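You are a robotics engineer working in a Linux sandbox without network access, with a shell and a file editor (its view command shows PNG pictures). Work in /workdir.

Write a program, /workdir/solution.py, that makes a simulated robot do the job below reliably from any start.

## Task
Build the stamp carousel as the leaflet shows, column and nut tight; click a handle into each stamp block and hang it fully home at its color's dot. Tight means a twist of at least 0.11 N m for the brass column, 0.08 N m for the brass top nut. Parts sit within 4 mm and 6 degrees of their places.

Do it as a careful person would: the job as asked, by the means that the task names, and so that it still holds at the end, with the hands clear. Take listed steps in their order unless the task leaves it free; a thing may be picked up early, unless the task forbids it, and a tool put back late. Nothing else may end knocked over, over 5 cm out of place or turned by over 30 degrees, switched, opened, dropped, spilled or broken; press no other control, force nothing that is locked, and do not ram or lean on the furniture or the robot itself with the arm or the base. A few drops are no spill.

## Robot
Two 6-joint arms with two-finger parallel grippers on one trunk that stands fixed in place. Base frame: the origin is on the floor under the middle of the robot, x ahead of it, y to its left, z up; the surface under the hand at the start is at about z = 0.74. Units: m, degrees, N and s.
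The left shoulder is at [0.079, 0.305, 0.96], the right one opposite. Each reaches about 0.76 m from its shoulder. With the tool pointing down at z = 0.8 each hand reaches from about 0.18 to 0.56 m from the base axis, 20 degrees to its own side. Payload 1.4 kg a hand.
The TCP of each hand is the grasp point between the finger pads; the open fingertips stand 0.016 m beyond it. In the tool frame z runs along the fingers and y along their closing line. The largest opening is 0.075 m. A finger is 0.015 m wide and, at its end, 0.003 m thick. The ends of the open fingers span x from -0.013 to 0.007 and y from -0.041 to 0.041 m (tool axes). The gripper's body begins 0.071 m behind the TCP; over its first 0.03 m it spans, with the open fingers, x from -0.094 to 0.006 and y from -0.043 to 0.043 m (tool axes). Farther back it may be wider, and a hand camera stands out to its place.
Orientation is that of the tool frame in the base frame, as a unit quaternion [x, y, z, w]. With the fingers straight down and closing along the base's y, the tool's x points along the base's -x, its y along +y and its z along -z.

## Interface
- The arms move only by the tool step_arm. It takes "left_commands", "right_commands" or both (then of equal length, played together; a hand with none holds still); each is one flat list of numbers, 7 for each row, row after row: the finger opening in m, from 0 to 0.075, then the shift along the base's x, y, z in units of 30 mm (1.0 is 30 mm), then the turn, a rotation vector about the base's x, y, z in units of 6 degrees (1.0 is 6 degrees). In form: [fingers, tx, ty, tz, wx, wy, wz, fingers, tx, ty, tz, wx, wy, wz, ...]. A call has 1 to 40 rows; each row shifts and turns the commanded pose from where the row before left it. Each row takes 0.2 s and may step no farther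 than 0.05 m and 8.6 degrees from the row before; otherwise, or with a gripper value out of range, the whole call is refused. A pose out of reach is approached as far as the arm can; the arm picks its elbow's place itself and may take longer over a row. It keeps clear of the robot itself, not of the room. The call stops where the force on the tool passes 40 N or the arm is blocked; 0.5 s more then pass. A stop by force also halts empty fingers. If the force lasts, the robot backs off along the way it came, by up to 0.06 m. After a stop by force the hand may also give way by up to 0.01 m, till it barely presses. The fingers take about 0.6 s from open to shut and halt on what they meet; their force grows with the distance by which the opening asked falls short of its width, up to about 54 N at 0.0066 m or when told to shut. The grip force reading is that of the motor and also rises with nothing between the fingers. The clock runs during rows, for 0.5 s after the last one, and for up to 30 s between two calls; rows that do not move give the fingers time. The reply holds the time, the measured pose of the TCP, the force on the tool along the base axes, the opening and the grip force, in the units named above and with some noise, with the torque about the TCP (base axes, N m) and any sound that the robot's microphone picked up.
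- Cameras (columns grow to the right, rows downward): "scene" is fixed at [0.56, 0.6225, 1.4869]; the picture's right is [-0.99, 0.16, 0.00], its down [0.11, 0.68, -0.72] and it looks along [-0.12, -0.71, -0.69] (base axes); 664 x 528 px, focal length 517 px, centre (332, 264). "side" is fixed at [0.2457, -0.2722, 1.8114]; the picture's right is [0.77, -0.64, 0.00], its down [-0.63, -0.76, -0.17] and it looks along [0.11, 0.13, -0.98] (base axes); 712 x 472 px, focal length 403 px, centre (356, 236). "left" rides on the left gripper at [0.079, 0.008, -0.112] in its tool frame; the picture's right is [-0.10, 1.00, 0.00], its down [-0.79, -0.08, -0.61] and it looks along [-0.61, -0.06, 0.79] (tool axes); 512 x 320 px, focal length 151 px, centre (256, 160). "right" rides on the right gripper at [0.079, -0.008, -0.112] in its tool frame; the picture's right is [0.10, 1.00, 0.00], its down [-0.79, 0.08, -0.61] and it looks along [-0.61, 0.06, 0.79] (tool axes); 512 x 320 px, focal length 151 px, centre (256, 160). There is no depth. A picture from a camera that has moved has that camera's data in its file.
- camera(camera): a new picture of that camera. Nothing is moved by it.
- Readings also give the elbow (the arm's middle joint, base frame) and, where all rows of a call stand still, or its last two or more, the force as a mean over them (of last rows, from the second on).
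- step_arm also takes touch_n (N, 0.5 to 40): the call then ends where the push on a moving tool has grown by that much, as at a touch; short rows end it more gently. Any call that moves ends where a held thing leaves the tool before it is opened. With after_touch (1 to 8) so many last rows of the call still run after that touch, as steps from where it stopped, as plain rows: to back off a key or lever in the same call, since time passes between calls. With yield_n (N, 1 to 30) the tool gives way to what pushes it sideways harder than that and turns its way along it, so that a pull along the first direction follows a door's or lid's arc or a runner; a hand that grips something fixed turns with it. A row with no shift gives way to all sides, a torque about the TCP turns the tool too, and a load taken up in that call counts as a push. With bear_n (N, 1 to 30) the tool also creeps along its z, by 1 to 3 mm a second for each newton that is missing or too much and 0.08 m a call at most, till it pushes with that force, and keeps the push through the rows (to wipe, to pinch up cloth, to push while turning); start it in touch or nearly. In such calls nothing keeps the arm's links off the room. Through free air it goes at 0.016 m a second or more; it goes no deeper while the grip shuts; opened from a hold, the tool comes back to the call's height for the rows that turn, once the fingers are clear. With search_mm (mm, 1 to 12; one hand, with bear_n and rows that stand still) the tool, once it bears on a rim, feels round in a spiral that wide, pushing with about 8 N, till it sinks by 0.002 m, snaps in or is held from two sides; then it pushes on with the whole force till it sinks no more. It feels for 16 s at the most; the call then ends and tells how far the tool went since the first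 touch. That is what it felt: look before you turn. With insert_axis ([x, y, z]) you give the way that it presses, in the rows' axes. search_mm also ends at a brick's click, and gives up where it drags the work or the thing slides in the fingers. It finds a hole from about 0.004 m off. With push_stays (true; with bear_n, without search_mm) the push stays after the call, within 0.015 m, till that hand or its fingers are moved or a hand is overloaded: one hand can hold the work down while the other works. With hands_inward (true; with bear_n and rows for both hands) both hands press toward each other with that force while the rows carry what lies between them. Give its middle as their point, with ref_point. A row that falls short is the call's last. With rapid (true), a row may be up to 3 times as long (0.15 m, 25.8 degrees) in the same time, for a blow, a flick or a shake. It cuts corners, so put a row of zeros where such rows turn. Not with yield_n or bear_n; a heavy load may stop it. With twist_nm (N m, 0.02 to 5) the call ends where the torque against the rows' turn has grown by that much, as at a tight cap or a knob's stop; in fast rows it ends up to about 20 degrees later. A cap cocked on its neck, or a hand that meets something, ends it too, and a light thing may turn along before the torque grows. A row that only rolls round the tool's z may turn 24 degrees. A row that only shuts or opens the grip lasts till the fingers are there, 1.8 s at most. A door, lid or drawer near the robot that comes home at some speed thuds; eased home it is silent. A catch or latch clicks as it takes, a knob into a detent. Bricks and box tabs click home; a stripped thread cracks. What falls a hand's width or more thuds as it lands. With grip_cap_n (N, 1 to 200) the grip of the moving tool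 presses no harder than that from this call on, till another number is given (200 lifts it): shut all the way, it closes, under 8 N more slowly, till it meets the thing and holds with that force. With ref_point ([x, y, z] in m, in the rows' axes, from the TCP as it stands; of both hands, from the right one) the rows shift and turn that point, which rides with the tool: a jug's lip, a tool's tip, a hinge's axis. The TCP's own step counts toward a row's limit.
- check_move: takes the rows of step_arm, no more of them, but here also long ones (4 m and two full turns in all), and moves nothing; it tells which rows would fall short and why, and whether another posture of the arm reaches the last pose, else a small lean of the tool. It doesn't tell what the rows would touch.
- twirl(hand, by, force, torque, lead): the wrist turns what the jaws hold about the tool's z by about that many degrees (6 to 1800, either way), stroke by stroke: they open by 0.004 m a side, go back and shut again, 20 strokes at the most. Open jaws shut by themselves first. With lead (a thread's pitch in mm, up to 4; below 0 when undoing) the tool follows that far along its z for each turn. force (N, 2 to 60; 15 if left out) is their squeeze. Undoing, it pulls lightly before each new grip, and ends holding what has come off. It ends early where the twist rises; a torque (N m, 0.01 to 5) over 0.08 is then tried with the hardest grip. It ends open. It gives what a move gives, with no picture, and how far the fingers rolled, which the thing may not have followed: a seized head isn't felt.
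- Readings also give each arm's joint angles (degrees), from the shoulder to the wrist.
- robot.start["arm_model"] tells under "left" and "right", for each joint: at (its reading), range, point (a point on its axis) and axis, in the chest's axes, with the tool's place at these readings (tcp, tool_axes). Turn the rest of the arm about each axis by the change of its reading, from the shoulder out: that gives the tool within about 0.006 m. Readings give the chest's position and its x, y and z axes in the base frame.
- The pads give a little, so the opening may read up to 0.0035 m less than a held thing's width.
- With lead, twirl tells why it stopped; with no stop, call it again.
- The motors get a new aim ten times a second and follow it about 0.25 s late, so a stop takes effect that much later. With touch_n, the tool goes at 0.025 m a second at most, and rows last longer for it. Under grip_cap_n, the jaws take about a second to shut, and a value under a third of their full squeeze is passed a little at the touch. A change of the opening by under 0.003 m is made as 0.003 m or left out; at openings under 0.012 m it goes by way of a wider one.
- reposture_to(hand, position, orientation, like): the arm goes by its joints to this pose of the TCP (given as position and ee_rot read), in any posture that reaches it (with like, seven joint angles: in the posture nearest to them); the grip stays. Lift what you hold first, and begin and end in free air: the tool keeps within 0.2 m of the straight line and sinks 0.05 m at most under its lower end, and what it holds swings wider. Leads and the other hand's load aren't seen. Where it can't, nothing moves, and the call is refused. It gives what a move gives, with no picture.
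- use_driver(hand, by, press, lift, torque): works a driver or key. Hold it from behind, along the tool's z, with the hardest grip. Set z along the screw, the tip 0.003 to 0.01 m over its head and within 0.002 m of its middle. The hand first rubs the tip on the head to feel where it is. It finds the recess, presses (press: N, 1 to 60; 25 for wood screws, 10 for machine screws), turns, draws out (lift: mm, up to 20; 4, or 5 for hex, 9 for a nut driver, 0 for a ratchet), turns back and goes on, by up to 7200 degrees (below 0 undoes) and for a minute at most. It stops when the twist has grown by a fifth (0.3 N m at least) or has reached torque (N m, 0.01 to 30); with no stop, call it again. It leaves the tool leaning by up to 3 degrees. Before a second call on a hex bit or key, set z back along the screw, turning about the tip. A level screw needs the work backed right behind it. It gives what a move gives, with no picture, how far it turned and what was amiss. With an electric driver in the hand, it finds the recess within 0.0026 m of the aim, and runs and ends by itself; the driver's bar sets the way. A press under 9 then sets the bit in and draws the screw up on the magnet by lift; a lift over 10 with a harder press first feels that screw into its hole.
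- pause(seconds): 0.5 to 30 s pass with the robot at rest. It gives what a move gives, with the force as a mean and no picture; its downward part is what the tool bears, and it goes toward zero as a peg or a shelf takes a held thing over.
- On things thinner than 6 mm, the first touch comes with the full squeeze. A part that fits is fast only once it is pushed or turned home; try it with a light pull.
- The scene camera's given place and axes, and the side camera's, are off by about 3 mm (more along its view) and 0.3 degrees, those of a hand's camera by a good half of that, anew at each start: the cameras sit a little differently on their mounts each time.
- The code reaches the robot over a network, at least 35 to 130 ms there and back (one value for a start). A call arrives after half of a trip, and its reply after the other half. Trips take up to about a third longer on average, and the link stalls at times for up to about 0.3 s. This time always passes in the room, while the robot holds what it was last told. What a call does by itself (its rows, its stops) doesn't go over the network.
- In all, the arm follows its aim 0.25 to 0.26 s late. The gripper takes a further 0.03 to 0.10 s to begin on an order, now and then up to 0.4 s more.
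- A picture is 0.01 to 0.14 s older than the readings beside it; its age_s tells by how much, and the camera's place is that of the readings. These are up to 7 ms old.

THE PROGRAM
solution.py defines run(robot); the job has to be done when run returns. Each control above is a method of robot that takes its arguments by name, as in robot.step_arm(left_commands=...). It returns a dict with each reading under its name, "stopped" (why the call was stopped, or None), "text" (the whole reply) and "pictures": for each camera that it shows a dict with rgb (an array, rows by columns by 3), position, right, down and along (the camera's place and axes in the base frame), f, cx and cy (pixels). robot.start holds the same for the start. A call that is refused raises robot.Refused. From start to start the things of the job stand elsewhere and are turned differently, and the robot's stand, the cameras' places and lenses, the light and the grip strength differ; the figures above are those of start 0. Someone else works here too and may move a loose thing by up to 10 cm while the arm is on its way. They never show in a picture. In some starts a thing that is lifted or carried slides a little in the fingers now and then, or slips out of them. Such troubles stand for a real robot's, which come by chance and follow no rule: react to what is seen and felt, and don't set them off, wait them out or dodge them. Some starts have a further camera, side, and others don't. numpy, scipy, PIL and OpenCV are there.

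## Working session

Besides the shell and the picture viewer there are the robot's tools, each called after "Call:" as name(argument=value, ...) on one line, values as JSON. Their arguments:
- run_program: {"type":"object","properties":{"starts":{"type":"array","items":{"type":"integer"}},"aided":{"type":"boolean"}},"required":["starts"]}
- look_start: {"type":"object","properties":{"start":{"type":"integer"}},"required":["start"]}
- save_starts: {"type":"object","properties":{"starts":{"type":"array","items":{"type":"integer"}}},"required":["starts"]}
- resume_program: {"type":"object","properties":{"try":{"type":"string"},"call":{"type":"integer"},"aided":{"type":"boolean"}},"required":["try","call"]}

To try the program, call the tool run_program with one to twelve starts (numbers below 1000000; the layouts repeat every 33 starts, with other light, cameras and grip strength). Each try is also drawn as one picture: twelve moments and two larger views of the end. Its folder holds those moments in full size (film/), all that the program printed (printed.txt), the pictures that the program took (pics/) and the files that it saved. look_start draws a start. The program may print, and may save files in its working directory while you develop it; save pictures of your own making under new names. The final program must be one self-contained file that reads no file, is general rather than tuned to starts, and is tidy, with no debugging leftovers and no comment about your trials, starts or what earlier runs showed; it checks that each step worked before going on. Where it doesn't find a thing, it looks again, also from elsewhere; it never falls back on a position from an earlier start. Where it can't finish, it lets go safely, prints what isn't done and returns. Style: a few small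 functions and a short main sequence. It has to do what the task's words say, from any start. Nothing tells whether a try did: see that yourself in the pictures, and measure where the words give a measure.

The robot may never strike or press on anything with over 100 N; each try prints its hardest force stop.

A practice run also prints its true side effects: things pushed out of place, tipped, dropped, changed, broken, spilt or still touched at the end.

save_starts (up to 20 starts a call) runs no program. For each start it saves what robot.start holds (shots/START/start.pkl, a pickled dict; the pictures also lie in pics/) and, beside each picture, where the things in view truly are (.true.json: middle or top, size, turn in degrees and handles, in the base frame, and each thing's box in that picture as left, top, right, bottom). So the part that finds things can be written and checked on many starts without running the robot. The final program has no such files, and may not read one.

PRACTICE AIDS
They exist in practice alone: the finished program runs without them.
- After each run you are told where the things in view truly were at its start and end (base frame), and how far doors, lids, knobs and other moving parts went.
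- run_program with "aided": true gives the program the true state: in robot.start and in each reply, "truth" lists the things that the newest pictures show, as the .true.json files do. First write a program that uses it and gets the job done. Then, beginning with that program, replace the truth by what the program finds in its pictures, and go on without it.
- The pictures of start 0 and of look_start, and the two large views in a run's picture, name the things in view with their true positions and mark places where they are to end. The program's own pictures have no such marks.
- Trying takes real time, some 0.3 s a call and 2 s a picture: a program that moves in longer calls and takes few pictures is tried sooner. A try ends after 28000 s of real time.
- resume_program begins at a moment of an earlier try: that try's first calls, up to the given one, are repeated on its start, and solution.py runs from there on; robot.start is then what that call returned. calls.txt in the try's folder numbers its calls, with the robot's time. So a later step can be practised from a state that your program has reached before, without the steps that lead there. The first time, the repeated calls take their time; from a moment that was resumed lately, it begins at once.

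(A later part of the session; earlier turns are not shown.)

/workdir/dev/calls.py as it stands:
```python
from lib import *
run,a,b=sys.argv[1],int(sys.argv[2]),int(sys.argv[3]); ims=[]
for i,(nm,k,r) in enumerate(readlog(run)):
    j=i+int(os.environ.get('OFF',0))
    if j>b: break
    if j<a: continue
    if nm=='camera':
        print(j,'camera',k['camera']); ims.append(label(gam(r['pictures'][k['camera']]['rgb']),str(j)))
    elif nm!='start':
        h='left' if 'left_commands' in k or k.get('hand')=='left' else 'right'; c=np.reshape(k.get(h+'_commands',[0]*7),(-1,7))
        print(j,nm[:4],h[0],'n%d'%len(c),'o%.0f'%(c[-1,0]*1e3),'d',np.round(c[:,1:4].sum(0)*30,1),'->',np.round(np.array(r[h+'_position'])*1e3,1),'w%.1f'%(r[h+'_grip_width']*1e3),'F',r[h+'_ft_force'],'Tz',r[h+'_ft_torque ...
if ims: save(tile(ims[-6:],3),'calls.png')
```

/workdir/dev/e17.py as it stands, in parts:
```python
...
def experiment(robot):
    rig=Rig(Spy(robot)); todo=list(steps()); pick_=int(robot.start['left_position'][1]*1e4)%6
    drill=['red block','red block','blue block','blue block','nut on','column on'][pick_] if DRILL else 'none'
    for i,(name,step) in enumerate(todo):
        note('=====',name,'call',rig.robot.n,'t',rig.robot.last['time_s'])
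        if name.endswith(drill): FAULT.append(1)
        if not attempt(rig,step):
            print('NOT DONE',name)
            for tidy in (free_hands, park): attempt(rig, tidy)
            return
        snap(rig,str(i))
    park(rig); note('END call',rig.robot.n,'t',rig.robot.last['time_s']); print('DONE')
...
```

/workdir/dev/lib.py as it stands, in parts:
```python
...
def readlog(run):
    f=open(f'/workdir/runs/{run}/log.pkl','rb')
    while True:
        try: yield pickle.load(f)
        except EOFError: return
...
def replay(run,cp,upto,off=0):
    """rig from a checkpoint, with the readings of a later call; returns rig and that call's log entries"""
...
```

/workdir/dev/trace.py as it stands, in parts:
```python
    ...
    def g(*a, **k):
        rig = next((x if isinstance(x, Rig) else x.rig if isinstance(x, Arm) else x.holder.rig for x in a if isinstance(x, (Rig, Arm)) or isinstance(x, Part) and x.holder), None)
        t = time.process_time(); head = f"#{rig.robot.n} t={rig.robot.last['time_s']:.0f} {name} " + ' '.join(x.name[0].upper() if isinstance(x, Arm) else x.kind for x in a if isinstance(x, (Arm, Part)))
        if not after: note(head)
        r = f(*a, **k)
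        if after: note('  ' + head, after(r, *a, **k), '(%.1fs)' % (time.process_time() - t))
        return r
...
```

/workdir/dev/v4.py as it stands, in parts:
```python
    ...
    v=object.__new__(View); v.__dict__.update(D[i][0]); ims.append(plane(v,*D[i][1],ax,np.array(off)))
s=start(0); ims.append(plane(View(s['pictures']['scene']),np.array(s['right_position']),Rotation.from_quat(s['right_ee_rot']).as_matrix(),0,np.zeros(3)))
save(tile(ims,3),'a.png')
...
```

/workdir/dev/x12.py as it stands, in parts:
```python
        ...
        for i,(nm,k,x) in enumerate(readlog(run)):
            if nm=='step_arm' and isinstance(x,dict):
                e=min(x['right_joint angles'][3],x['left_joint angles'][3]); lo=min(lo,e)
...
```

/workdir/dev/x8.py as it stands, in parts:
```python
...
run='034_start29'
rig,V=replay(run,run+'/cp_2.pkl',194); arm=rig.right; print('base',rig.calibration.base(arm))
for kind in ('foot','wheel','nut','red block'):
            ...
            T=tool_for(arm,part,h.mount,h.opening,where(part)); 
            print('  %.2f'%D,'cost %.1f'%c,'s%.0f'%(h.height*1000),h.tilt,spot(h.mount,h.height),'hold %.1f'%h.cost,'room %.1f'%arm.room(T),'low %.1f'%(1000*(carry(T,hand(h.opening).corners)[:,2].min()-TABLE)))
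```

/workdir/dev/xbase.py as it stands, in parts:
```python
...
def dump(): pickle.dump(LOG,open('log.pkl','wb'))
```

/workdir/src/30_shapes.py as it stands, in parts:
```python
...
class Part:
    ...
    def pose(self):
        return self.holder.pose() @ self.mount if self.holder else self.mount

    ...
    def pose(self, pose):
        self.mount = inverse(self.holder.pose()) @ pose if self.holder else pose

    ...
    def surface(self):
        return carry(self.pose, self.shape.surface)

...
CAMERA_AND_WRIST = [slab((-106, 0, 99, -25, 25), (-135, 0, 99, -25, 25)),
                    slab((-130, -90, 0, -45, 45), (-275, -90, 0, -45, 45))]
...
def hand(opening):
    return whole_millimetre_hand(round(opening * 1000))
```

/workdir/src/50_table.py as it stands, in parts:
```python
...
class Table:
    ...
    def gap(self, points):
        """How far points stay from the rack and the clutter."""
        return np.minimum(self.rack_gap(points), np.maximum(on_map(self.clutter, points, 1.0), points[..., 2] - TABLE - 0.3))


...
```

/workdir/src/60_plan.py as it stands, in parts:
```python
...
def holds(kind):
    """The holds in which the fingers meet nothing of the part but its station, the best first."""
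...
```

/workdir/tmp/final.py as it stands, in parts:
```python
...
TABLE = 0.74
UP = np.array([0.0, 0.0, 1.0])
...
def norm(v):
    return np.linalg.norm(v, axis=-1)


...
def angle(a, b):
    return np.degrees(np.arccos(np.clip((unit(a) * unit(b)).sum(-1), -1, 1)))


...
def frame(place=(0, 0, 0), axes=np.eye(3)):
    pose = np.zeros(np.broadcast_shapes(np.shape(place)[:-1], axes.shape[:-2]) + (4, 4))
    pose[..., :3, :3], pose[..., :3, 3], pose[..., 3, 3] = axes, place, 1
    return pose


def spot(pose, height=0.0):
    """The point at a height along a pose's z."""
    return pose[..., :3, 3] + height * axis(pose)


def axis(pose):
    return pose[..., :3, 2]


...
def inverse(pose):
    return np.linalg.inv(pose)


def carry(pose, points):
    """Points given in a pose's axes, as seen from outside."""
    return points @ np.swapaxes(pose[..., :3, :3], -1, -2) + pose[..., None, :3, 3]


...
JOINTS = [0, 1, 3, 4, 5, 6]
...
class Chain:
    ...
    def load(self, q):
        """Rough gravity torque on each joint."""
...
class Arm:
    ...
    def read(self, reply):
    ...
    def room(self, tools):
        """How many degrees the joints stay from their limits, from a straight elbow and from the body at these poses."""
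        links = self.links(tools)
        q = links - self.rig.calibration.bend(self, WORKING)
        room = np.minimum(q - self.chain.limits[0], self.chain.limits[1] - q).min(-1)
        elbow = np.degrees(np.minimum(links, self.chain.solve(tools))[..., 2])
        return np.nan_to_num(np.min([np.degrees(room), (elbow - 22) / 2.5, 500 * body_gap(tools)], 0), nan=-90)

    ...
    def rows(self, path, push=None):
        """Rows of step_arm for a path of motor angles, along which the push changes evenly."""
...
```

```bash
cd /workdir && python dev/calls.py 035_start29 282 290 | cut -c1-200; python - <<'EOF'
import sys; sys.path.insert(0,'dev')
from lib import *
run='035_start29'
rig,V=replay(run,run+'/cp_2.pkl',277); arm=rig.right
for j,(nm,k,x) in enumerate(readlog(run)):
    if 277<=j<=286 and nm=='step_arm':
        arm.read(x); T=arm.pose(); print(j,np.degrees(arm.q).round(1),'tcp',(spot(T)*1000).round(1),'lean %.1f'%angle(axis(T),-UP),'low cam %.1f'%(1000*(carry(T,CAMERA_AND_WRIST[0])[:,2].min()-TABLE)),'tip %.1f'%(1000*(carry(T,hand(.046).pieces[0])[:,2].min()-TABLE)),'room %.1f'%arm.room(T))
    if j>286: break
for h in holds('wheel'):
    if h.tilt>=53: print(h.tilt,h.height,spot(h.mount,h.height),'%.1f'%h.cost,end=' | ')
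EOF
```

```text
282 step r n2 o46 d [ 3.2 -0.4  2.8] -> [ 725.  -493.9  752.6] w46.0 F [-3.8, 1.1, 1.1] Tz -0.01 t570 
283 step r n1 o0 d [0. 0. 0.] -> [ 726.6 -494.1  754.9] w0.0 F [-0.3, -0.3, -0.1] Tz -0.01 t571 
284 step r n1 o46 d [0. 0. 0.] -> [ 725.2 -493.9  752.4] w45.8 F [-1.9, 0.0, 0.0] Tz 0.02 t572 
285 step r n19 o46 d [-36.2  10.4  41.2] -> [ 687.  -482.4  781.6] w45.8 F [2.2, 0.2, -0.1] Tz 0.03 t576 
286 step r n19 o46 d [-470.9  141.5  161.3] -> [ 220.9 -341.1  954.1] w45.8 F [0.1, -0.4, 0.1] Tz -0.01 t581 
287 step l n8 o50 d [ 94.5 -88.2 -40.8] -> [311.  268.5 915. ] w49.9 F [1.9, -0.4, 0.0] Tz 0.03 t583 
288 camera left
289 step l n10 o50 d [184.4 105.2 -11.1] -> [491.2 370.3 903.9] w49.9 F [-2.1, -0.4, -0.1] Tz -0.01 t586 
290 camera left
278 [-16.8  90.4  22.3  18.6  87.7  -1.2] tcp [ 713.2 -495.4  740.8] lean 52.5 low cam -13.5 tip -12.7 room 0.3
279 [-16.6  84.4  29.6  12.2  88.5  -1.3] tcp [ 726.  -498.8  778.5] lean 57.6 low cam 11.7 tip 25.8 room 3.2
280 [-16.6  85.5  28.3  13.9  88.3  -1.5] tcp [ 722.  -497.6  768.7] lean 56.0 low cam 5.8 tip 15.7 room 2.7
281 [-16.6  86.5  26.7  16.   88.4  -1.5] tcp [ 718.1 -496.8  761.7] lean 54.4 low cam 2.8 tip 8.3 room 2.1
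282 [-16.5  85.6  28.3  14.5  88.5  -1.5] tcp [ 720.5 -496.9  766.6] lean 55.4 low cam 5.2 tip 13.4 room 2.7
283 [-16.5  85.9  27.2  14.9  88.4  -1.4] tcp [ 722.  -497.1  769. ] lean 55.7 low cam 6.8 tip 15.9 room 2.2
284 [-16.5  85.9  27.7  14.8  88.4  -1.5] tcp [ 720.7 -496.9  766.4] lean 55.4 low cam 5.1 tip 13.2 room 2.4
285 [-16.5  66.   61.5   0.8  88.4  -1.4] tcp [ 682.  -485.7  796.1] lean 55.4 low cam 34.7 tip 42.9 room 16.0
286 [-12.1 -10.1 120.3  73.5  88.8 -13.3] tcp [ 221.  -349.3  954.8] lean 1.0 low cam 319.0 tip 197.0 room 14.6
56 0.018 [-0.004  0.     0.011] 1.3 | 53 0.018 [-0.004  0.     0.011] 1.4 | 53 0.018 [-0.001  0.     0.008] 2.4 | 56 0.018 [-0.001  0.     0.008] 2.4 | 53 0.018 [-0.001  0.     0.011] 2.4 | 56 0.018 [-0.004  0.     0.008] 2.4 | 56 0.018 [-0.001  0.     0.011] 2.5 | 53 0.018 [-0.004  0.     0.008] 2.6 | 56 0.018 [-0.001  0.     0.005] 3.1 | 56 0.015 [-0.001  0.     0.011] 3.3 | 53 0.015 [-0.001  0.     0.011] 3.4 | 53 0.018 [-0.001  0.     0.005] 3.5 | 56 0.018 [-0.004  0.     0.014] 3.5 | 53 0.018 [-0.004  0.     0.014] 3.5 | 56 0.018 [-0.001  0.     0.014] 3.6 | 53 0.018 [-0.001  0.     0.014] 3.6 | 56 0.015 [-0.001  0.     0.014] 3.7 | 53 0.015 [-0.001  0.     0.014] 3.8 | 56 0.018 [-0.004  0.     0.005] 4.2 | 53 0.018 [-0.008  0.     0.011] 4.4 | 56 0.018 [-0.008  0.     0.011] 4.5 | 53 0.018 [-0.004  0.     0.005] 4.5 | 56 0.015 [-0.004  0.     0.011] 4.6 | 53 0.015 [-0.004  0.     0.011] 4.7 | 53 0.015 [-0.004  0.     0.014] 4.7 | 56 0.015 [-0.004  0.     0.014] 4.8 | 56 0.015 [-0.001  0.     0.008] 5.0 | 53 0.018 [-0.008  0.     0.014] 5.0 | 53 0.015 [-0.001  0.     0.008] 5.2 | 56 0.018 [-0.008  0.     0.014] 5.2 | 53 0.015 [-0.004  0.     0.017] 5.7 | 53 0.015 [-0.001  0.     0.017] 5.7 | 56 0.015 [-0.004  0.     0.017] 5.8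 | 56 0.015 [-0.001  0.     0.017] 5.8 | 56 0.015 [-0.004  0.     0.008] 6.0 | 53 0.015 [-0.004  0.     0.008] 6.1 | 
```

```bash
cd /workdir && grep -n "TROUBLE\|=====" runs/035_start164/notes.txt | cut -c1-150 | tail -32; awk '/left the tool/{c++} c<1{b[NR%8]=$0} c==1&&!p{for(i=1;i<=8;i++)print b[(NR+i-1)%8]; print; p=1}' runs/035_start164/notes.txt | cut -c1-200
```

```text
1:===== look over the table call 0 t 0.0
4:===== stand the foot in a free place call 22 t 40.0
24:===== screw the column on call 57 t 123.9
62:===== put the wheel on call 170 t 359.6
88:===== screw the nut on call 223 t 445.9
140:===== click a handle into the orange block call 376 t 774.2
162:===== hang the orange stamp call 420 t 857.5
176:===== click a handle into the red block call 448 t 910.1
186:TROUBLE the red block is not where it should be
232:===== hang the red stamp call 546 t 1108.0
246:===== click a handle into the purple block call 575 t 1155.7
278:===== hang the purple stamp call 635 t 1257.5
292:===== click a handle into the blue block call 661 t 1306.3
311:===== hang the blue stamp call 709 t 1400.7
325:===== click a handle into the green block call 736 t 1434.1
365:TROUBLE the handle does not go in
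367:TROUBLE the left arm stopped: stopped in row 35 (left hand): the held thing left the tool; the commanded pose is now the measured one
380:TROUBLE the right arm stopped: stopped in row 5 (right hand): the held thing left the tool; the commanded pose is now the measured one
391:TROUBLE the handle is not where it should be
416:===== hang the green stamp call 1037 t 1955.5
430:===== click a handle into the yellow block call 1066 t 1999.8
431:TROUBLE the handle is not to be seen
449:TROUBLE no hand can take the handle where it belongs
468:TROUBLE no hand can take the handle where it belongs
472:TROUBLE the handle is not to be seen
490:TROUBLE no hand can take the handle where it belongs
509:TROUBLE no hand can take the handle where it belongs
528:TROUBLE no hand can take the handle where it belongs
547:TROUBLE no hand can take the handle where it belongs
   peck [-2.0 -0.4 0.0] [0.0 0.5 1.9] [-1.2  0.4  6.5]
   peck [-2.0 -0.4 0.0] [-2.3 -0.9 1.9] [-2.5  3.3  6.4]
   peck [-1.2 2.4 0.0] [-1.0 2.3 2.1] [-2.   1.7  3.9]
   peck [0.8 2.8 0.0] [1.0 3.4 1.9] [-1.5  1.4  5.6]
   peck [-1.6 0.0 0.0] [-2.0 -0.4 2.6] [-0.2 -0.2  4.1]
   peck [1.6 0.8 0.0] [1.6 1.2 2.5] [ 0.5 -0.4  5.3]
TROUBLE the handle does not go in
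#889 t=1650 put L
TROUBLE the left arm stopped: stopped in row 35 (left hand): the held thing left the tool; the commanded pose is now the measured one
```

```bash
cd /workdir && sed -n 326,393p runs/035_start164/notes.txt | cut -c1-190; python dev/calls.py 035_start164 886 894 | cut -c1-200
```

```text
  #736 t=1434 route handle cost 30.0  (0.5s)
  #736 t=1434 route handle cost 30.0  (2.3s)
#736 t=1434 move green block
  #736 t=1434 route green block cost 4.1 R s13 tilt30 at[-4.0 11.0] o58 c2.4 (4.4s)
#736 t=1434 pick R green block
  #739 meas green block sc 0.86 d[-1.3 1.0 -0.7] r0.1 at [548.7 -17.1 740.2] true-[-2.3 1.9 0.7] tilt 0.1/0 
  #741 meas green block sc 0.63 d[-0.4 0.1 -0.6] r0.1 at [548.3 -17.1 739.6] true-[-2.7 1.9 0.1] tilt 0.2/0 
  #747 meas green block sc 0.44 d[1.2 0.3 -0.0] r2.6 in hand [-5.1 -0.3 11.2] a[-0.53  0.   -0.85] true-[-0.8 1.0 -0.0] tilt 3.4/1 
#747 t=1459 put R
  #749 meas green block sc 0.33 d[-0.2 0.8 -0.4] r1.0 in hand [-5.3 0.4 11.8] a[-0.55  0.   -0.84] true-[-0.8 2.9 -0.7] tilt 1.4/2 
  #755 meas green block sc 0.84 d[-0.8 -1.5 -0.5] r0.1 at [435.9 -37.7 739.5] true-[-1.1 1.3 -0.0] tilt 0.0/0 
  #755 t=1470 route handle cost 4.7 R s11 tilt-75 at[-4.0 11.0] o32 c1.1 | L s47 tilt10 at[-8.0 5.0] o41 c1.2 (0.5s)
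  #755 t=1470 route handle cost 6.9 R s11 tilt-90 at[-8.0 11.0] o32 c1.2 | L s47 tilt10 at[-8.0 5.0] o41 c1.2 (1.6s)
  #755 t=1470 route handle cost 4.7 R s11 tilt-75 at[-4.0 11.0] o32 c1.1 | L s47 tilt10 at[-8.0 5.0] o41 c1.2 (0.7s)
#755 t=1470 pick R handle
  #757 meas handle sc 0.43 d[-0.5 -1.7 -0.1] r1.4 at [595.5 -279.1 753.6] true-[-2.9 -2.2 0.6] tilt 92.0/90 
  #759 meas handle sc 0.43 d[0.1 1.8 -0.1] r1.3 at [596.3 -277.7 752.8] true-[-2.5 -0.6 0.3] tilt 91.1/90 
  #765 meas handle sc 0.41 d[-1.1 0.5 0.2] r1.3 in hand [-5.9 0.6 10.7] a[ 0.97  0.02 -0.26] true-[-2.3 -0.1 -1.1] tilt 90.2/89 
#765 t=1487 hand_over handle
  #769 meas handle sc 0.50 d[-1.5 -1.3 0.2] r2.0 in hand [-4.7 -0.1 10.5] a[ 0.96  0.   -0.29] true-[-3.0 2.7 1.5] tilt 56.9/57 
  #772 meas handle sc 0.43 d[-0.9 -1.2 0.0] r1.1 in hand [-4.2 -0.5 9.9] a[ 0.95 -0.01 -0.3 ] true-[-4.0 1.9 1.6] tilt 57.1/57 
#779 t=1516 seat L green block
  #783 meas handle sc 0.47 d[-1.0 0.4 -0.4] r1.9 in hand [-6.4 -0.3 4.7] a[-0.21  0.02 -0.98] true-[-3.3 1.7 3.1] tilt 1.1/0 
  #783 meas green block sc 0.92 d[0.3 -1.7 0.0] r0.2 at [436.3 -39.4 739.5] true-[-0.7 -0.4 -0.0] tilt 0.0/0 
   rim  [-4.7 -9.1 2.0] [-2.1  2.1  4.9]
   peck [-0.8 0.8 0.0] [-0.0 -1.4 2.5] [0.7 0.2 5.2]
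   peck [-1.2 0.8 0.0] [-1.1 0.8 2.4] [ 1.5 -0.5  4.9]
   peck [-1.6 2.0 0.0] [-0.0 1.4 2.2] [ 0.7 -0.2  7.1]
   peck [-2.4 1.6 0.0] [-3.1 1.9 1.9] [-2.9  1.2  5. ]
   peck [-2.0 -0.4 0.0] [-3.4 1.0 2.6] [ 0.2 -0.6  1.9]
   peck [-1.2 2.8 0.0] [-1.2 4.0 1.8] [-2.   1.6  4.9]
   peck [-2.0 -0.4 0.0] [-3.8 1.3 2.1] [ 0.4 -1.   7.1]
   peck [-2.0 -0.4 0.0] [-3.3 1.2 2.0] [ 0.1 -0.1  6.1]
   peck [-2.0 -0.4 0.0] [0.0 0.5 1.9] [-1.2  0.4  6.5]
   peck [-2.0 -0.4 0.0] [-2.3 -0.9 1.9] [-2.5  3.3  6.4]
   peck [-1.2 2.4 0.0] [-1.0 2.3 2.1] [-2.   1.7  3.9]
   peck [0.8 2.8 0.0] [1.0 3.4 1.9] [-1.5  1.4  5.6]
   peck [-1.6 0.0 0.0] [-2.0 -0.4 2.6] [-0.2 -0.2  4.1]
   peck [1.6 0.8 0.0] [1.6 1.2 2.5] [ 0.5 -0.4  5.3]
TROUBLE the handle does not go in
#889 t=1650 put L
TROUBLE the left arm stopped: stopped in row 35 (left hand): the held thing left the tool; the commanded pose is now the measured one
#893 t=1666 survey 
  #912 meas yellow block sc 0.78 d[-0.4 0.6 0.6] r0.1 at [572.8 47.2 741.3] true-[-2.2 1.2 1.8] tilt 0.2/0 
  #912 meas green block sc 0.88 d[-1.5 2.3 1.9] r0.4 at [434.8 -37.2 741.4] true-[-2.2 1.8 1.9] tilt 0.0/0 
  #912 meas handle sc 0.63 d[-0.6 0.8 0.2] r0.6 at [420.6 -384.4 759.5] true-[-3.1 0.5 0.7] tilt 97.4/97 
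  #912 t=1699 route handle cost 6.8 R s11 tilt-90 at[-8.0 11.0] o32 c1.2 | L s47 tilt10 at[-8.0 5.0] o41 c1.2 (1.3s)
  #912 t=1699 route handle cost 30.0  (0.4s)
  #912 t=1699 route handle cost 6.8 R s11 tilt-90 at[-8.0 11.0] o32 c1.2 | L s47 tilt10 at[-8.0 5.0] o41 c1.2 (1.2s)
#912 t=1699 pick R handle
  #914 meas handle sc 0.66 d[-0.1 -0.8 -0.0] r2.0 at [420.7 -385.2 757.8] true-[-3.1 -0.3 0.0] tilt 95.4/97 
  #916 meas handle sc 0.48 d[-0.1 1.8 0.0] r0.6 at [420.4 -383.8 757.9] true-[-3.3 1.3 0.1] tilt 95.5/97 
  #925 meas handle sc 0.58 d[0.2 -1.4 -1.6] r1.8 in hand [-8.1 -0.7 9.7] a[ 1.   -0.03 -0.01] true-[-2.1 0.7 -0.9] tilt 95.8/97 
#925 t=1732 hand_over handle
TROUBLE the right arm stopped: stopped in row 5 (right hand): the held thing left the tool; the commanded pose is now the measured one
#929 t=1742 survey 
  #948 meas yellow block sc 0.82 d[0.4 0.2 0.2] r0.2 at [573.2 47.4 741.4] true-[-1.8 1.4 1.9] tilt 0.2/0 
  #948 meas green block sc 0.88 d[0.4 -0.3 -0.4] r0.4 at [435.2 -37.5 741.0] true-[-1.8 1.5 1.5] tilt 0.0/0 
  #948 meas handle sc 0.00 d[0.0 0.0 0.0] r0.0 at [442.3 -314.5 819.4] true-[31.2 66.1 53.1] tilt 84.9/180 FAILED
  #948 meas handle sc 0.22 d[0.0 0.0 0.0] r0.0 at [929.2 356.6 753.6] true-[473.8 148.5 -88.2] tilt 91.6/0 FAILED
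  #948 t=1772 route handle cost 5.4 R s11 tilt142 at[-4.0 8.0] o32 c1.0 | L s47 tilt10 at[-8.0 5.0] o41 c1.2 (0.4s)
  #948 t=1772 route handle cost 30.0  (0.4s)
  #948 t=1772 route handle cost 5.4 R s11 tilt142 at[-4.0 8.0] o32 c1.0 | L s47 tilt10 at[-8.0 5.0] o41 c1.2 (0.4s)
#948 t=1772 pick R handle
  #950 meas handle sc 0.08 d[0.0 0.0 0.0] r0.0 at [382.5 -365.3 799.0] true-[-2.6 1.1 0.5] tilt 178.9/180 FAILED
TROUBLE the handle is not where it should be
#953 t=1798 survey 
  #972 meas yellow block sc 0.83 d[-0.3 -0.6 0.2] r0.2 at [572.9 46.8 741.7] true-[-2.1 0.8 2.2] tilt 0.3/0 
886 step l n5 o0 d [ 2.3 -2.9  2. ] -> [440.  -27.7 813.9] w23.5 F [2.2, -1.7, 0.7] Tz 0.01 t1646 
887 step l n3 o0 d [ -5.5   4.7 -16.3] -> [439.1 -27.3 812.4] w23.5 F [0.5, -0.4, 5.3] Tz 0.02 t1647 
888 step l n3 o0 d [ 5.5 -4.6 16.3] -> [439.6 -27.7 812.9] w23.5 F [-0.2, 0.3, -0.4] Tz -0.01 t1648 
889 step l n6 o0 d [-0.9  0.8 32.3] -> [440.1 -27.9 846.8] w23.5 F [1.7, -1.3, 0.0] Tz -0.04 t1650 
890 step l n36 o0 d [ 46.2 328.1 -28.6] -> [486.3 302.8 849.3] w0.0 F [-2.3, -1.1, 0.4] Tz 0.01 t1659 stopped in row 35 (left hand): the held thing left the tool; heard: thud, thud
891 step l n1 o41 d [0. 0. 0.] -> [486.2 302.3 849.4] w40.1 F [0.5, -0.3, 0.3] Tz 0.01 t1660  heard: thud
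892 step l n7 o41 d [-2.4 29.  38.3] -> [485.2 329.7 888.8] w40.1 F [0.4, -0.2, -0.1] Tz 0.03 t1662 
893 step l n16 o41 d [-262.8   12.6   62.4] -> [222.1 344.3 949.6] w40.1 F [0.3, -0.2, 0.9] Tz 0.03 t1666 
894 step l n7 o41 d [ 92.7 -48.6 -47.2] -> [316.3 296.1 905.9] w40.1 F [1.3, 0.4, 1.5] Tz -0.03 t1668 
```

```bash
cd /workdir && cat > dev/x18.py <<'EOF'
from lib import *
# paths in calls that lost the load
for run in sorted(os.listdir('/workdir/runs')):
    if run[:3] not in('033','034','035','031'): continue
    prev=None
    for j,(nm,k,x) in enumerate(readlog(run)):
        if nm=='step_arm' and 'left the tool' in (x['stopped'] or ''):
            h='left' if 'left_commands' in k else 'right'; c=np.reshape(k[h+'_commands'],(-1,7)); P=np.array(prev[h+'_position'])+np.cumsum(c[:,1:4]*.03,0)
            r=int(x['stopped'].split('row ')[1].split()[0]); v=np.diff(np.vstack([prev[h+'_position'],P]),axis=0)/0.2
            print(run,j,h[0],'w%.0f'%(prev[h+'_grip_width']*1e3),'row',r,'/',len(c),'start z %.0f top %.0f'%(prev[h+'_position'][2]*1e3,P[:r,2].max()*1e3),'z(r-4..r)',(P[max(r-5,0):r,2]*1e3).round().astype(int),'vxy %.2f'%norm(v[max(r-3,0),:2]),'end',(np.array(x[h+'_position'])*1e3).round().astype(int),*[l[7:] for l in x['text'].split('\n') if l.startswith('heard')])
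        if nm!='camera' and isinstance(x,dict): prev=x
EOF
python dev/x18.py 2>&1 | cut -c1-200
```

```text
031_start0 305 r w15 row 8 / 34 start z 800 top 919 z(r-4..r) [868 893 917 918 919] vxy 0.07 end [ 311 -195  921]
031_start12 193 r w27 row 6 / 25 start z 795 top 834 z(r-4..r) [805 815 821 828 834] vxy 0.12 end [ 638 -333  841]
031_start13 198 r w26 row 6 / 6 start z 762 top 820 z(r-4..r) [790 800 810 816 820] vxy 0.00 end [ 695 -226  807]
031_start13 677 r w15 row 8 / 15 start z 801 top 834 z(r-4..r) [806 812 817 825 834] vxy 0.08 end [ 354 -121  837]
031_start31 840 l w37 row 7 / 7 start z 761 top 801 z(r-4..r) [776 786 794 799 801] vxy 0.00 end [418 514 799]
031_start4 225 r w27 row 4 / 28 start z 797 top 891 z(r-4..r) [806 825 854 891] vxy 0.02 end [ 595 -352  900]
031_start4 405 r w15 row 21 / 21 start z 798 top 915 z(r-4..r) [915 885 867 854 847] vxy 0.04 end [381 -55 856] thud, thud
031_start4 642 l w23 row 6 / 14 start z 910 top 919 z(r-4..r) [916 918 918 919 918] vxy 0.07 end [387 346 915]
033_start14 334 r w26 row 6 / 6 start z 768 top 827 z(r-4..r) [796 808 817 824 827] vxy 0.00 end [ 681 -525  815]
033_start14 680 r w24 row 8 / 24 start z 835 top 934 z(r-4..r) [874 888 903 919 934] vxy 0.14 end [ 412 -257  919]
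033_start16 575 r w15 row 7 / 7 start z 759 top 804 z(r-4..r) [778 789 796 801 804] vxy 0.00 end [ 294 -386  800]
033_start16 812 r w19 row 6 / 8 start z 773 top 822 z(r-4..r) [787 794 804 814 822] vxy 0.00 end [ 294 -378  794]
033_start23 77 r w17 row 11 / 34 start z 798 top 843 z(r-4..r) [823 819 815 815 814] vxy 0.04 end [ 570 -172  842] thud
033_start23 728 r w15 row 32 / 32 start z 801 top 888 z(r-4..r) [873 876 880 885 888] vxy 0.06 end [494 -23 897] thud, thud
033_start32 1030 l w44 row 1 / 26 start z 951 top 956 z(r-4..r) [956] vxy 0.02 end [219 340 951]
033_start32 1063 r w15 row 7 / 7 start z 779 top 827 z(r-4..r) [802 812 820 825 827] vxy 0.00 end [ 478 -305  819]
034_start18 232 l w24 row 6 / 6 start z 759 top 808 z(r-4..r) [778 788 798 805 808] vxy 0.00 end [250  30 799]
034_start26 311 r w15 row 8 / 11 start z 799 top 831 z(r-4..r) [796 797 805 816 831] vxy 0.12 end [ 296 -144  822]
034_start29 69 r w27 row 1 / 1 start z 760 top 760 z(r-4..r) [760] vxy 0.00 end [ 649 -183  769]
035_start136 476 r w15 row 5 / 29 start z 802 top 833 z(r-4..r) [808 821 833 827 821] vxy 0.01 end [ 289 -116  827]
035_start138 850 l w15 row 30 / 30 start z 798 top 843 z(r-4..r) [829 830 833 836 837] vxy 0.07 end [587 -50 853]
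035_start144 733 r w15 row 6 / 20 start z 800 top 801 z(r-4..r) [792 794 795 798 801] vxy 0.06 end [ 538 -197  814]
035_start155 80 r w17 row 10 / 24 start z 802 top 841 z(r-4..r) [815 821 827 834 841] vxy 0.13 end [557 -41 847] thud
035_start155 655 r w15 row 10 / 13 start z 803 top 839 z(r-4..r) [814 820 825 832 839] vxy 0.13 end [ 420 -320  844]
035_start157 615 r w15 row 6 / 14 start z 797 top 830 z(r-4..r) [820 830 823 819 818] vxy 0.03 end [331 -70 824]
035_start164 890 l w24 row 35 / 36 start z 847 top 1023 z(r-4..r) [947 911 874 846 828] vxy 0.04 end [486 303 849] thud, thud
035_start164 926 r w15 row 5 / 12 start z 798 top 833 z(r-4..r) [805 819 833 823 820] vxy 0.06 end [ 426 -311  829]
```

```bash
cd /workdir && grep -n -B9 -A1 "cannot reach\|out of reach" runs/035_start138/notes.txt | grep -v "peck" | cut -c1-190; echo; grep -n -B5 -A2 "out of reach" runs/035_start154/notes.txt | grep -v "peck" | cut -c1-190
```

```text
309-  #704 meas handle sc 0.61 d[0.1 1.5 -0.0] r0.8 at [516.8 -140.7 751.9] true-[-0.4 3.6 0.3] tilt 89.1/90 
310-  #707 meas handle sc 0.61 d[0.1 -0.3 -0.0] r0.5 at [516.7 -141.3 751.8] true-[-0.4 3.2 0.3] tilt 89.0/90 
311-  #715 meas handle sc 0.58 d[0.0 0.0 0.0] r0.0 in hand [-2.4 0.0 10.2] a[ 1.   -0.   -0.01] true-[-0.7 3.9 -0.5] tilt 88.7/90 FAILED
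312-#715 t=1336 hand_over handle
313-  #719 meas handle sc 0.65 d[0.0 0.0 0.0] r0.0 in hand [-2.4 0.0 10.2] a[ 1.   -0.   -0.01] true-[-0.1 3.5 -0.6] tilt 47.1/49 FAILED
314-  #723 meas handle sc 0.45 d[0.0 0.0 0.0] r0.0 in hand [-2.4 0.0 10.2] a[ 1.   -0.   -0.01] true-[-0.2 3.6 -0.5] tilt 47.1/49 FAILED
315-#730 t=1359 seat L blue block
316-  #733 meas handle sc 0.45 d[0.0 0.0 0.0] r0.0 in hand [-6.8 0.0 4.2] a[-0.17 -0.   -0.98] true-[-0.5 0.7 -1.7] tilt 6.8/7 FAILED
317-  #733 meas blue block sc 0.86 d[-0.1 -5.2 -0.5] r0.4 at [555.7 185.0 739.1] true-[-0.3 -1.0 -0.4] tilt 0.0/0 
318:TROUBLE the left hand cannot reach [0.574 0.179 0.856]
319-#738 t=1380 put L
--
332-  #766 meas handle sc 0.42 d[-0.3 1.1 0.1] r1.9 at [412.0 -233.0 752.3] true-[-1.4 1.8 0.8] tilt 89.1/90 
333-  #768 meas handle sc 0.44 d[0.2 0.1 0.2] r0.4 at [412.2 -232.9 752.2] true-[-1.2 1.8 0.8] tilt 88.8/90 
334-  #772 meas handle sc 0.34 d[-1.9 -1.0 1.1] r2.3 in hand [-3.6 -0.4 9.0] a[ 1.    0.03 -0.02] true-[-1.6 -0.1 1.5] tilt 87.5/89 
335-#772 t=1445 hand_over handle
336-  #776 meas handle sc 0.64 d[0.8 -0.3 -0.5] r1.4 in hand [-4.5 0.7 9.5] a[ 1.    0.01 -0.03] true-[-1.0 3.9 2.4] tilt 38.8/40 
337-  #779 meas handle sc 0.49 d[0.3 0.1 -0.7] r0.3 in hand [-5.1 0.9 9.9] a[ 1.    0.01 -0.03] true-[-0.9 3.5 1.8] tilt 39.0/40 
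338-#785 t=1467 seat L blue block
339-  #789 meas handle sc 0.55 d[0.6 -0.9 1.4] r2.7 in hand [-0.8 -0.4 1.5] a[ 0.02  0.04 -1.  ] true-[0.0 4.9 2.0] tilt 2.5/2 
340-  #789 meas blue block sc 0.94 d[0.6 2.1 -0.6] r0.6 at [558.5 190.0 738.7] true-[0.6 6.0 -0.8] tilt 0.3/0 
341:TROUBLE the left hand cannot reach [0.569 0.19  0.819]
342-#790 t=1478 put L
--
427-  #990 t=1861 route handle cost 30.0  (3.6s)
428-  #990 t=1861 route handle cost 4.7 L s11 tilt75 at[-8.0 11.0] o32 c1.2 | R s47 tilt10 at[-4.0 5.0] o41 c1.1 (0.6s)
429-  #990 t=1861 route handle cost 4.7 L s11 tilt75 at[-8.0 11.0] o32 c1.2 | R s47 tilt10 at[-4.0 5.0] o41 c1.1 (0.7s)
430-#990 t=1861 pick L handle
431-  #993 meas handle sc 0.78 d[0.1 -0.2 0.1] r1.9 at [513.7 324.0 745.7] true-[-0.0 5.0 -0.5] tilt 80.6/82 
432-  #996 meas handle sc 0.69 d[-0.1 -0.7 0.1] r0.5 at [513.7 323.3 745.4] true-[-0.1 4.3 -0.6] tilt 80.2/82 
433-  #1000 meas handle sc 0.37 d[0.0 0.0 0.0] r0.0 in hand [-8.5 0.0 9.0] a[-0.97  0.   -0.26] true-[3.4 4.3 0.5] tilt 80.2/82 FAILED
434-#1000 t=1882 hand_over handle
435-  #1004 meas handle sc 0.24 d[0.0 0.0 0.0] r0.0 in hand [-8.5 0.0 9.0] a[-0.97  0.   -0.26] true-[-3.6 0.3 1.9] tilt 16.3/20 FAILED
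436:TROUBLE the right arm stopped: out of reach
437-#1009 t=1911 put L

361-  #1011 meas handle sc 0.54 d[-0.1 0.4 -0.0] r0.3 at [356.7 -152.2 745.7] true-[1.7 0.9 -1.2] tilt 82.1/82 
362-  #1015 meas handle sc 0.26 d[0.0 0.0 0.0] r0.0 in hand [-8.7 0.0 9.4] a[-0.97  0.   -0.26] true-[1.0 0.2 -1.2] tilt 82.3/83 FAILED
363-#1015 t=1713 hand_over handle
364-  #1019 meas handle sc 0.37 d[-0.3 -1.0 1.2] r1.8 in hand [-9.3 0.8 8.3] a[-0.96 -0.03 -0.27] true-[-1.1 2.8 0.9] tilt 25.3/27 
365-  #1024 meas handle sc 0.35 d[-0.3 0.4 -0.1] r0.4 in hand [-9.5 1.2 8.4] a[-0.96 -0.03 -0.26] true-[-1.5 3.4 0.9] tilt 25.3/27 
366:TROUBLE the left arm stopped: out of reach
367-#1029 t=1741 put R
368-  #1031 meas handle sc 0.65 d[-1.1 0.2 -0.1] r0.6 in hand [-9.2 0.6 8.6] a[-0.96 -0.04 -0.26] true-[2.6 -1.5 -0.9] tilt 89.6/91 
--
374-  #1059 meas handle sc 0.71 d[0.2 0.7 0.0] r0.6 at [347.2 -411.8 746.6] true-[2.9 -0.5 -0.5] tilt 82.2/82 
375-  #1061 meas handle sc 0.74 d[0.1 1.1 -0.1] r0.6 at [347.4 -410.7 746.0] true-[3.0 0.6 -0.7] tilt 81.7/82 
376-  #1066 meas handle sc 0.58 d[0.9 -0.0 0.1] r1.4 in hand [-9.8 -0.0 8.2] a[-0.96  0.02 -0.27] true-[2.0 -0.5 -0.6] tilt 81.6/83 
377-#1066 t=1810 hand_over handle
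378-  #1070 meas handle sc 0.37 d[-0.6 1.7 -0.2] r0.8 in hand [-10.7 1.2 8.0] a[-0.96  0.04 -0.27] true-[-0.5 2.1 1.3] tilt 39.6/40 
379:TROUBLE the left arm stopped: out of reach
380-#1075 t=1834 put R
381-  #1077 meas handle sc 0.60 d[-0.9 0.7 -0.5] r0.7 in hand [-10.2 0.4 8.3] a[-0.96  0.03 -0.26] true-[2.3 -1.4 -0.3] tilt 90.0/92 
--
387-  #1104 meas handle sc 0.67 d[-0.1 -3.1 0.2] r2.5 at [470.4 -403.8 746.3] true-[2.4 -2.0 -0.7] tilt 82.1/82 
388-  #1106 meas handle sc 0.73 d[-0.4 2.5 0.1] r1.0 at [470.6 -401.3 746.6] true-[2.2 0.5 -0.5] tilt 82.3/82 
389-  #1111 meas handle sc 0.52 d[0.4 0.3 0.9] r1.2 in hand [-8.7 0.0 8.3] a[-0.96  0.01 -0.28] true-[2.0 1.1 0.4] tilt 81.4/83 
390-#1111 t=1904 hand_over handle
391-  #1115 meas handle sc 0.12 d[0.0 0.0 0.0] r0.0 in hand [-8.7 0.0 8.3] a[-0.96  0.01 -0.28] true-[0.2 1.4 0.8] tilt 16.5/18 FAILED
392:TROUBLE the left arm stopped: out of reach
393-#1120 t=1931 put R
394-  #1122 meas handle sc 0.47 d[0.2 1.4 -1.2] r1.4 in hand [-8.6 1.2 8.7] a[-0.97  0.02 -0.26] true-[0.6 -2.1 -1.0] tilt 89.8/89 
```

```bash
cd /workdir && cat > dev/x19.py <<'EOF'
from lib import *
for run in sorted(os.listdir('/workdir/runs')):
    if run[:3] not in('033','034','035','031') or run=='034_start18': continue
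    prev=None
    for j,(nm,k,x) in enumerate(readlog(run)):
        if nm=='step_arm' and ('out of reach' in x['text'] or 'blocked' in x['text']):
            h='left' if 'left_commands' in k else 'right'; c=np.reshape(k[h+'_commands'],(-1,7))
            print(run,j,h[0],len(c),(c[:,1:4].sum(0)*30).round(),np.round(prev[h+'_position'],3),np.round(x[h+'_position'],3),np.round(x[h+'_joint angles']).astype(int)[JOINTS],'F',x[h+'_ft_force'],'w%.0f'%(1e3*x[h+'_grip_width'])); 
            if 'out of reach' in x['text']: print('     ',[l for l in x['text'].split('\n') if 'out of reach' in l][0][:230])
        if nm!='camera' and isinstance(x,dict): prev=x
EOF
python dev/x19.py 2>&1 | cut -c1-260
```

```text
031_start11 677 l 5 [ -0. -20. -15.] [0.375 0.184 0.817] [0.373 0.179 0.814] [ -6  39 121  24  38  61] F [-1.3, 0.2, 0.5] w40
      left hand out of reach, approached as far as the arm can: row 3 (row 3: the arm would meet the other arm; short by 0.008 m and 0.0 degrees)
031_start12 48 r 6 [-2. -1. 56.] [ 0.633 -0.105  0.778] [ 0.603 -0.115  0.778] [17 61 61 27 83 -4] F [0.8, 1.2, -6.6] w7
031_start15 71 l 6 [-2. -1. 59.] [0.587 0.004 0.785] [0.56  0.018 0.783] [29 59 66 23 86 -3] F [-0.5, -1.6, -5.9] w7
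031_start6 49 r 6 [-4. -2. 52.] [ 0.62  -0.114  0.793] [ 0.594 -0.122  0.788] [18 61 58 35 92  7] F [-0.4, 0.2, -5.9] w7
033_start22 706 l 5 [  7. -16. -19.] [ 0.454 -0.032  0.841] [ 0.458 -0.043  0.828] [29 43 97  7 66 90] F [-0.8, 1.6, 1.2] w40
      left hand out of reach, approached as far as the arm can: row 4 (row 4: the arm would meet the other arm; short by 0.005 m and 0.0 degrees)
034_start14 98 r 3 [ 3.  2. 11.] [ 0.43  -0.087  0.904] [ 0.43  -0.087  0.904] [  9  34 100  38  39  76] F [1.4, -1.8, -0.5] w28
      right hand out of reach, approached as far as the arm can: row 1 (row 1: the arm would meet the other arm; short by 0.003 m and 1.0 degrees)
034_start25 68 l 6 [-4.  5. 51.] [0.578 0.012 0.797] [0.554 0.027 0.791] [28 59 61 31 86 -2] F [0.6, -0.9, -6.9] w7
035_start138 51 r 6 [-5. -0. 53.] [ 0.621 -0.116  0.795] [ 0.596 -0.122  0.791] [18 60 59 33 88  1] F [0.4, 0.5, -9.4] w7
035_start138 1005 r 6 [ -1.   3. -22.] [ 0.454 -0.12   0.959] [ 0.454 -0.117  0.943] [17 41 58 79 82 59] F [1.2, -0.1, 0.4] w41
      right hand out of reach, approached as far as the arm can: row 4 (row 4: the arm would meet the other arm; short by 0.007 m and 0.0 degrees)
035_start154 1025 l 5 [  9.  -1. -31.] [0.529 0.206 0.95 ] [0.534 0.204 0.937] [ 5 28 84 48 86 95] F [-0.2, -0.3, 1.1] w40
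      left hand out of reach, approached as far as the arm can: row 4 (row 4: the arm would meet the other arm; short by 0.004 m and 0.0 degrees)
035_start154 1071 l 5 [  4. -10. -25.] [0.507 0.016 0.936] [0.509 0.014 0.932] [22 38 76 33 67 52] F [0.0, -0.6, 0.9] w40
      left hand out of reach, approached as far as the arm can: row 3 (row 3: the arm would meet the other arm; short by 0.008 m and 0.0 degrees)
035_start154 1116 l 6 [  7.   1. -17.] [0.544 0.111 0.981] [0.547 0.11  0.968] [18 47 42 74 93 80] F [4.8, -1.4, 0.6] w40
      left hand out of reach, approached as far as the arm can: row 3 (row 3: the arm would meet the other arm; short by 0.004 m and 0.0 degrees)
035_start157 67 l 6 [ 42. -24.  82.] [0.577 0.014 0.792] [0.579 0.012 0.793] [28 60 61 23 87 -2] F [2.6, -1.9, 1.6] w7
035_start29 78 l 6 [-6.  4. 49.] [ 0.541 -0.021  0.794] [ 0.516 -0.007  0.79 ] [33 57 66 30 86 -4] F [0.4, 0.2, -6.2] w7
```

```bash
cd /workdir && cat > dev/x20.py <<'EOF'
from lib import *
def P(x,h): return frame(np.array(x[h+'_position']),Rotation.from_quat(x[h+'_ee_rot']).as_matrix())
OUT=[]
for run in sorted(os.listdir('/workdir/runs')):
    if run[:3] not in('033','034','035','031'): continue
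    for j,(nm,k,x) in enumerate(readlog(run)):
        if nm=='step_arm' and norm(np.subtract(x['left_position'],x['right_position']))<0.11:
            h='left' if 'left_commands' in k else 'right'; o='right' if h=='left' else 'left'; c=np.reshape(k[h+'_commands'],(-1,7))
            bad='other arm' in x['text']; shut=len(c)==1 and c[0,0]==0
            if bad or shut: OUT.append((run,j,h,bad,P(x,h),P(x,o),x[h+'_grip_width'] if bad else prev[h+'_grip_width'],x[o+'_grip_width']))
        if nm!='camera' and isinstance(x,dict): prev=x
pickle.dump(OUT,open('/workdir/tmp/ho.pkl','wb')); print(len(OUT))
EOF
python dev/x20.py; cat > dev/x21.py <<'EOF'
from lib import *
O=pickle.load(open('/workdir/tmp/ho.pkl','rb')); rows=[]
for run,j,h,bad,A,B,wa,wb in O:
    S=carry(inverse(A)@B,hand(wb).surface); g=hand(wa).gap(S); i=g.argmin()
    rows.append((g.min(),run,j,h,bad,S[i],hand(wb).surface[i],spot(inverse(A)@B),axis(inverse(A)@B),(inverse(A)@B)[:3,0]))
rows.sort(key=lambda r:r[0])
for n,r in enumerate(rows):
    if r[4] or n<22: print(n,'%.0f'%(r[0]*1e3),r[1],r[2],r[3][0],'BAD' if r[4] else '   ','on taker',(r[5]*1e3).round(),'on giver',(r[6]*1e3).round(),'giver tcp',(r[7]*1e3).round(),'z',r[8].round(2),'x',r[9].round(2))
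print(np.percentile([r[0] for r in rows],[10,25,50,75,90]))
EOF
python dev/x21.py
```

```text
273
0 -8 031_start0 541 l     on taker [ -5. -29. -24.] on giver [-61.   8. -33.] giver tcp [-5.  5. 37.] z [-0.3   0.95  0.02] x [0.29 0.07 0.96]
1 -7 031_start11 851 l     on taker [ -8. -27. -17.] on giver [-55.  -8. -25.] giver tcp [-3. -1. 38.] z [-0.22  0.98  0.01] x [0.06 0.   1.  ]
2 -6 034_start25 831 l     on taker [ -0. -26. -14.] on giver [-61.   8. -33.] giver tcp [-15.  10.  44.] z [-0.16  0.98 -0.08] x [-0.03  0.08  1.  ]
3 -5 035_start136 416 l     on taker [ -2. -25. -10.] on giver [-55.   8. -25.] giver tcp [-0. -1. 46.] z [-0.09  1.    0.02] x [ 0.2  -0.    0.98]
4 -5 035_start154 345 l     on taker [-14. -27. -12.] on giver [-55. -16. -25.] giver tcp [-8. -2. 45.] z [-0.4   0.91  0.07] x [ 0.03 -0.07  1.  ]
5 -5 033_start22 483 l     on taker [-12. -27. -12.] on giver [-55. -16. -25.] giver tcp [-7. -0. 45.] z [-0.33  0.94  0.04] x [-0.03 -0.05  1.  ]
6 -5 035_start157 353 l     on taker [-12. -27. -10.] on giver [-55. -24. -25.] giver tcp [-6.  9. 44.] z [-0.56  0.83 -0.03] x [-0.01  0.03  1.  ]
7 -5 031_start13 438 l     on taker [-12. -26.  -8.] on giver [-55. -16. -25.] giver tcp [-1.  2. 47.] z [-0.27  0.96  0.01] x [ 0.04 -0.    1.  ]
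8 -5 033_start17 530 l     on taker [ -3. -28. -13.] on giver [-61.  -8. -33.] giver tcp [-11.   4.  48.] z [-0.64  0.76  0.05] x [0.12 0.03 0.99]
9 -5 033_start10 872 r     on taker [ -2.  27. -12.] on giver [-46.  22. -17.] giver tcp [ 2.  1. 36.] z [-0.91 -0.3   0.28] x [ 0.29 -0.01  0.96]
10 -4 035_start154 1025 l BAD on taker [  1.  27. -10.] on giver [-55.  24. -25.] giver tcp [ 3. -2. 48.] z [-0.9  -0.08  0.43] x [ 0.43 -0.05  0.9 ]
11 -4 033_start22 706 l BAD on taker [ -0.  24. -15.] on giver [-55.  16. -25.] giver tcp [-1.  7. 45.] z [-0.91 -0.01  0.41] x [ 0.41 -0.02  0.91]
12 -4 033_start17 927 l     on taker [  1. -24. -13.] on giver [-61.  -8. -33.] giver tcp [-14.   7.  47.] z [-0.63  0.78 -0.02] x [-0.01  0.02  1.  ]
13 -4 034_start19 495 l     on taker [ -6. -29. -13.] on giver [-46. -22. -17.] giver tcp [ 0. -4. 35.] z [-0.58  0.81  0.02] x [-0.04 -0.06  1.  ]
14 -4 031_start4 449 l     on taker [ -5. -28.  -9.] on giver [-55.  -8. -25.] giver tcp [-1. -6. 47.] z [-0.23  0.97  0.08] x [ 0.05 -0.07  1.  ]
15 -4 034_start19 1089 l     on taker [  0. -28. -11.] on giver [-45.  -8. -21.] giver tcp [-0. -7. 35.] z [-0.39  0.92  0.03] x [ 0.02 -0.02  1.  ]
16 -4 034_start27 533 l     on taker [ -2. -29. -11.] on giver [-55.  -8. -25.] giver tcp [-5. -6. 45.] z [-0.3   0.95  0.03] x [-0.05 -0.05  1.  ]
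17 -3 033_start22 757 l     on taker [-15. -27.  -7.] on giver [-55. -16. -25.] giver tcp [-5. -3. 50.] z [-0.44  0.89  0.14] x [ 0.11 -0.1   0.99]
18 -3 033_start2 818 l     on taker [-29. -28. -10.] on giver [-46. -22. -17.] giver tcp [ -2. -11.  33.] z [ 0.1   0.99 -0.06] x [0.09 0.05 0.99]
19 -3 035_start138 471 l     on taker [-11. -25.   2.] on giver [-29. -16.  -2.] giver tcp [  3. -15.  31.] z [-0.32  0.94 -0.07] x [-0.02  0.07  1.  ]
20 -3 035_start154 1175 l     on taker [-10. -28. -10.] on giver [-55. -24. -25.] giver tcp [-5.  5. 46.] z [-0.74  0.67  0.13] x [ 0.14 -0.04  0.99]
21 -3 031_start15 670 l     on taker [-15. -23.   8.] on giver [-38. -19. -10.] giver tcp [-5. -2. 44.] z [-0.49  0.87 -0.09] x [-0.04  0.09  1.  ]
93 2 035_start138 1005 r BAD on taker [  7. -26.  11.] on giver [-70. -29. -40.] giver tcp [ 4. -4. 93.] z [-0.88 -0.07  0.47] x [ 0.47 -0.05  0.88]
96 3 031_start11 677 l BAD on taker [ 8. 18.  2.] on giver [-45.  24. -25.] giver tcp [ 1. -6. 53.] z [-0.94 -0.22  0.27] x [0.25 0.12 0.96]
101 3 035_start154 1116 l BAD on taker [  8. -21.  11.] on giver [-62. -27. -32.] giver tcp [ 4.  3. 83.] z [-0.9  -0.07  0.44] x [ 0.44 -0.    0.9 ]
131 5 034_start14 98 r BAD on taker [ 9.  9. 22.] on giver [-61.   8. -33.] giver tcp [ 6. -3. 91.] z [-0.88  0.08  0.46] x [ 0.45 -0.1   0.88]
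146 7 035_start154 1071 l BAD on taker [ 9. 25. 25.] on giver [-55.  16. -25.] giver tcp [13.  8. 85.] z [-0.89 -0.18  0.43] x [0.42 0.06 0.9 ]
[-0.002 -0.     0.006  0.012  0.022]
```

```bash
cd /workdir && cat > dev/x21.py <<'EOF'
from lib import *
O=pickle.load(open('/workdir/tmp/ho.pkl','rb'))
bad=[inverse(o[4])@o[5] for o in O if o[3]]; good=[inverse(o[4])@o[5] for o in O if not o[3]]; good=np.array(good+[inverse(g) for g in good]); bad=np.array(bad)
print(np.round(spot(bad)*1e3))
# which pair of points (one on each hand) is equally far in all refusals and farther in all others?
G=np.array([[x,0,z] for x in np.arange(-.11,.121,.01) for z in np.arange(-.22,.021,.01)])
B=norm(carry(bad,G)[:,None]-G[None,:,None]); res=[]
Gd=np.min([norm(carry(g,G)[None]-G[:,None]) for g in good],0)
score=Gd-B.max(0)
for i in np.argsort(-score.ravel())[:8]:
    a,b=np.unravel_index(i,score.shape); print('taker',G[a]*1e3,'giver',G[b]*1e3,'bad',(B[:,a,b]*1e3).round(),'good min %.0f'%(Gd[a,b]*1e3))
for nm,pa,pb in (('cam-body',[.09,0,-.12],[-.09,0,-.07]),('cam-body2',[.079,0,-.112],[-.044,0,-.09]),('cam-wrist',[.079,0,-.112],[-.044,0,-.2])):
    d=lambda T:norm(carry(T,np.array([pb]))[:,0]-pa)*1e3
    print(nm,d(bad).round(),np.sort(d(good))[:12].round())
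EOF
python dev/x21.py
```

```text
[[ 1. -6. 53.]
 [-1.  7. 45.]
 [ 6. -3. 91.]
 [ 4. -4. 93.]
 [ 3. -2. 48.]
 [13.  8. 85.]
 [ 4.  3. 83.]]
taker [ 10.   0. -70.] giver [ -40.    0. -180.] bad [157. 138. 144. 141. 139. 157. 144.] good min 155
taker [-10.   0. -70.] giver [ -50.    0. -160.] bad [154. 135. 142. 139. 136. 154. 141.] good min 152
taker [ -0.   0. -70.] giver [ -40.    0. -180.] bad [167. 148. 153. 150. 149. 166. 153.] good min 165
taker [-10.   0. -70.] giver [ -40.    0. -180.] bad [176. 157. 163. 160. 159. 176. 163.] good min 174
taker [ 10.   0. -70.] giver [ -20.    0. -210.] bad [193. 173. 179. 176. 175. 193. 180.] good min 191
taker [-10.   0. -70.] giver [ -30.    0. -200.] bad [198. 180. 185. 181. 181. 197. 185.] good min 196
taker [ -0.   0. -70.] giver [ -30.    0. -200.] bad [189. 170. 175. 171. 171. 188. 175.] good min 187
taker [ 10.   0. -70.] giver [ -30.    0. -200.] bad [179. 160. 165. 162. 161. 179. 166.] good min 177
cam-body [ 82.  84. 117. 122.  85. 108. 111.] [36. 38. 42. 44. 44. 46. 46. 48. 48. 48. 49. 50.]
cam-body2 [ 99.  82. 123. 126.  84. 121. 117.] [70. 72. 73. 74. 77. 80. 80. 82. 83. 83. 84. 84.]
cam-wrist [125.  92. 111. 109.  93. 125. 110.] [108. 113. 120. 120. 122. 123. 125. 126. 128. 136. 138. 138.]
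```

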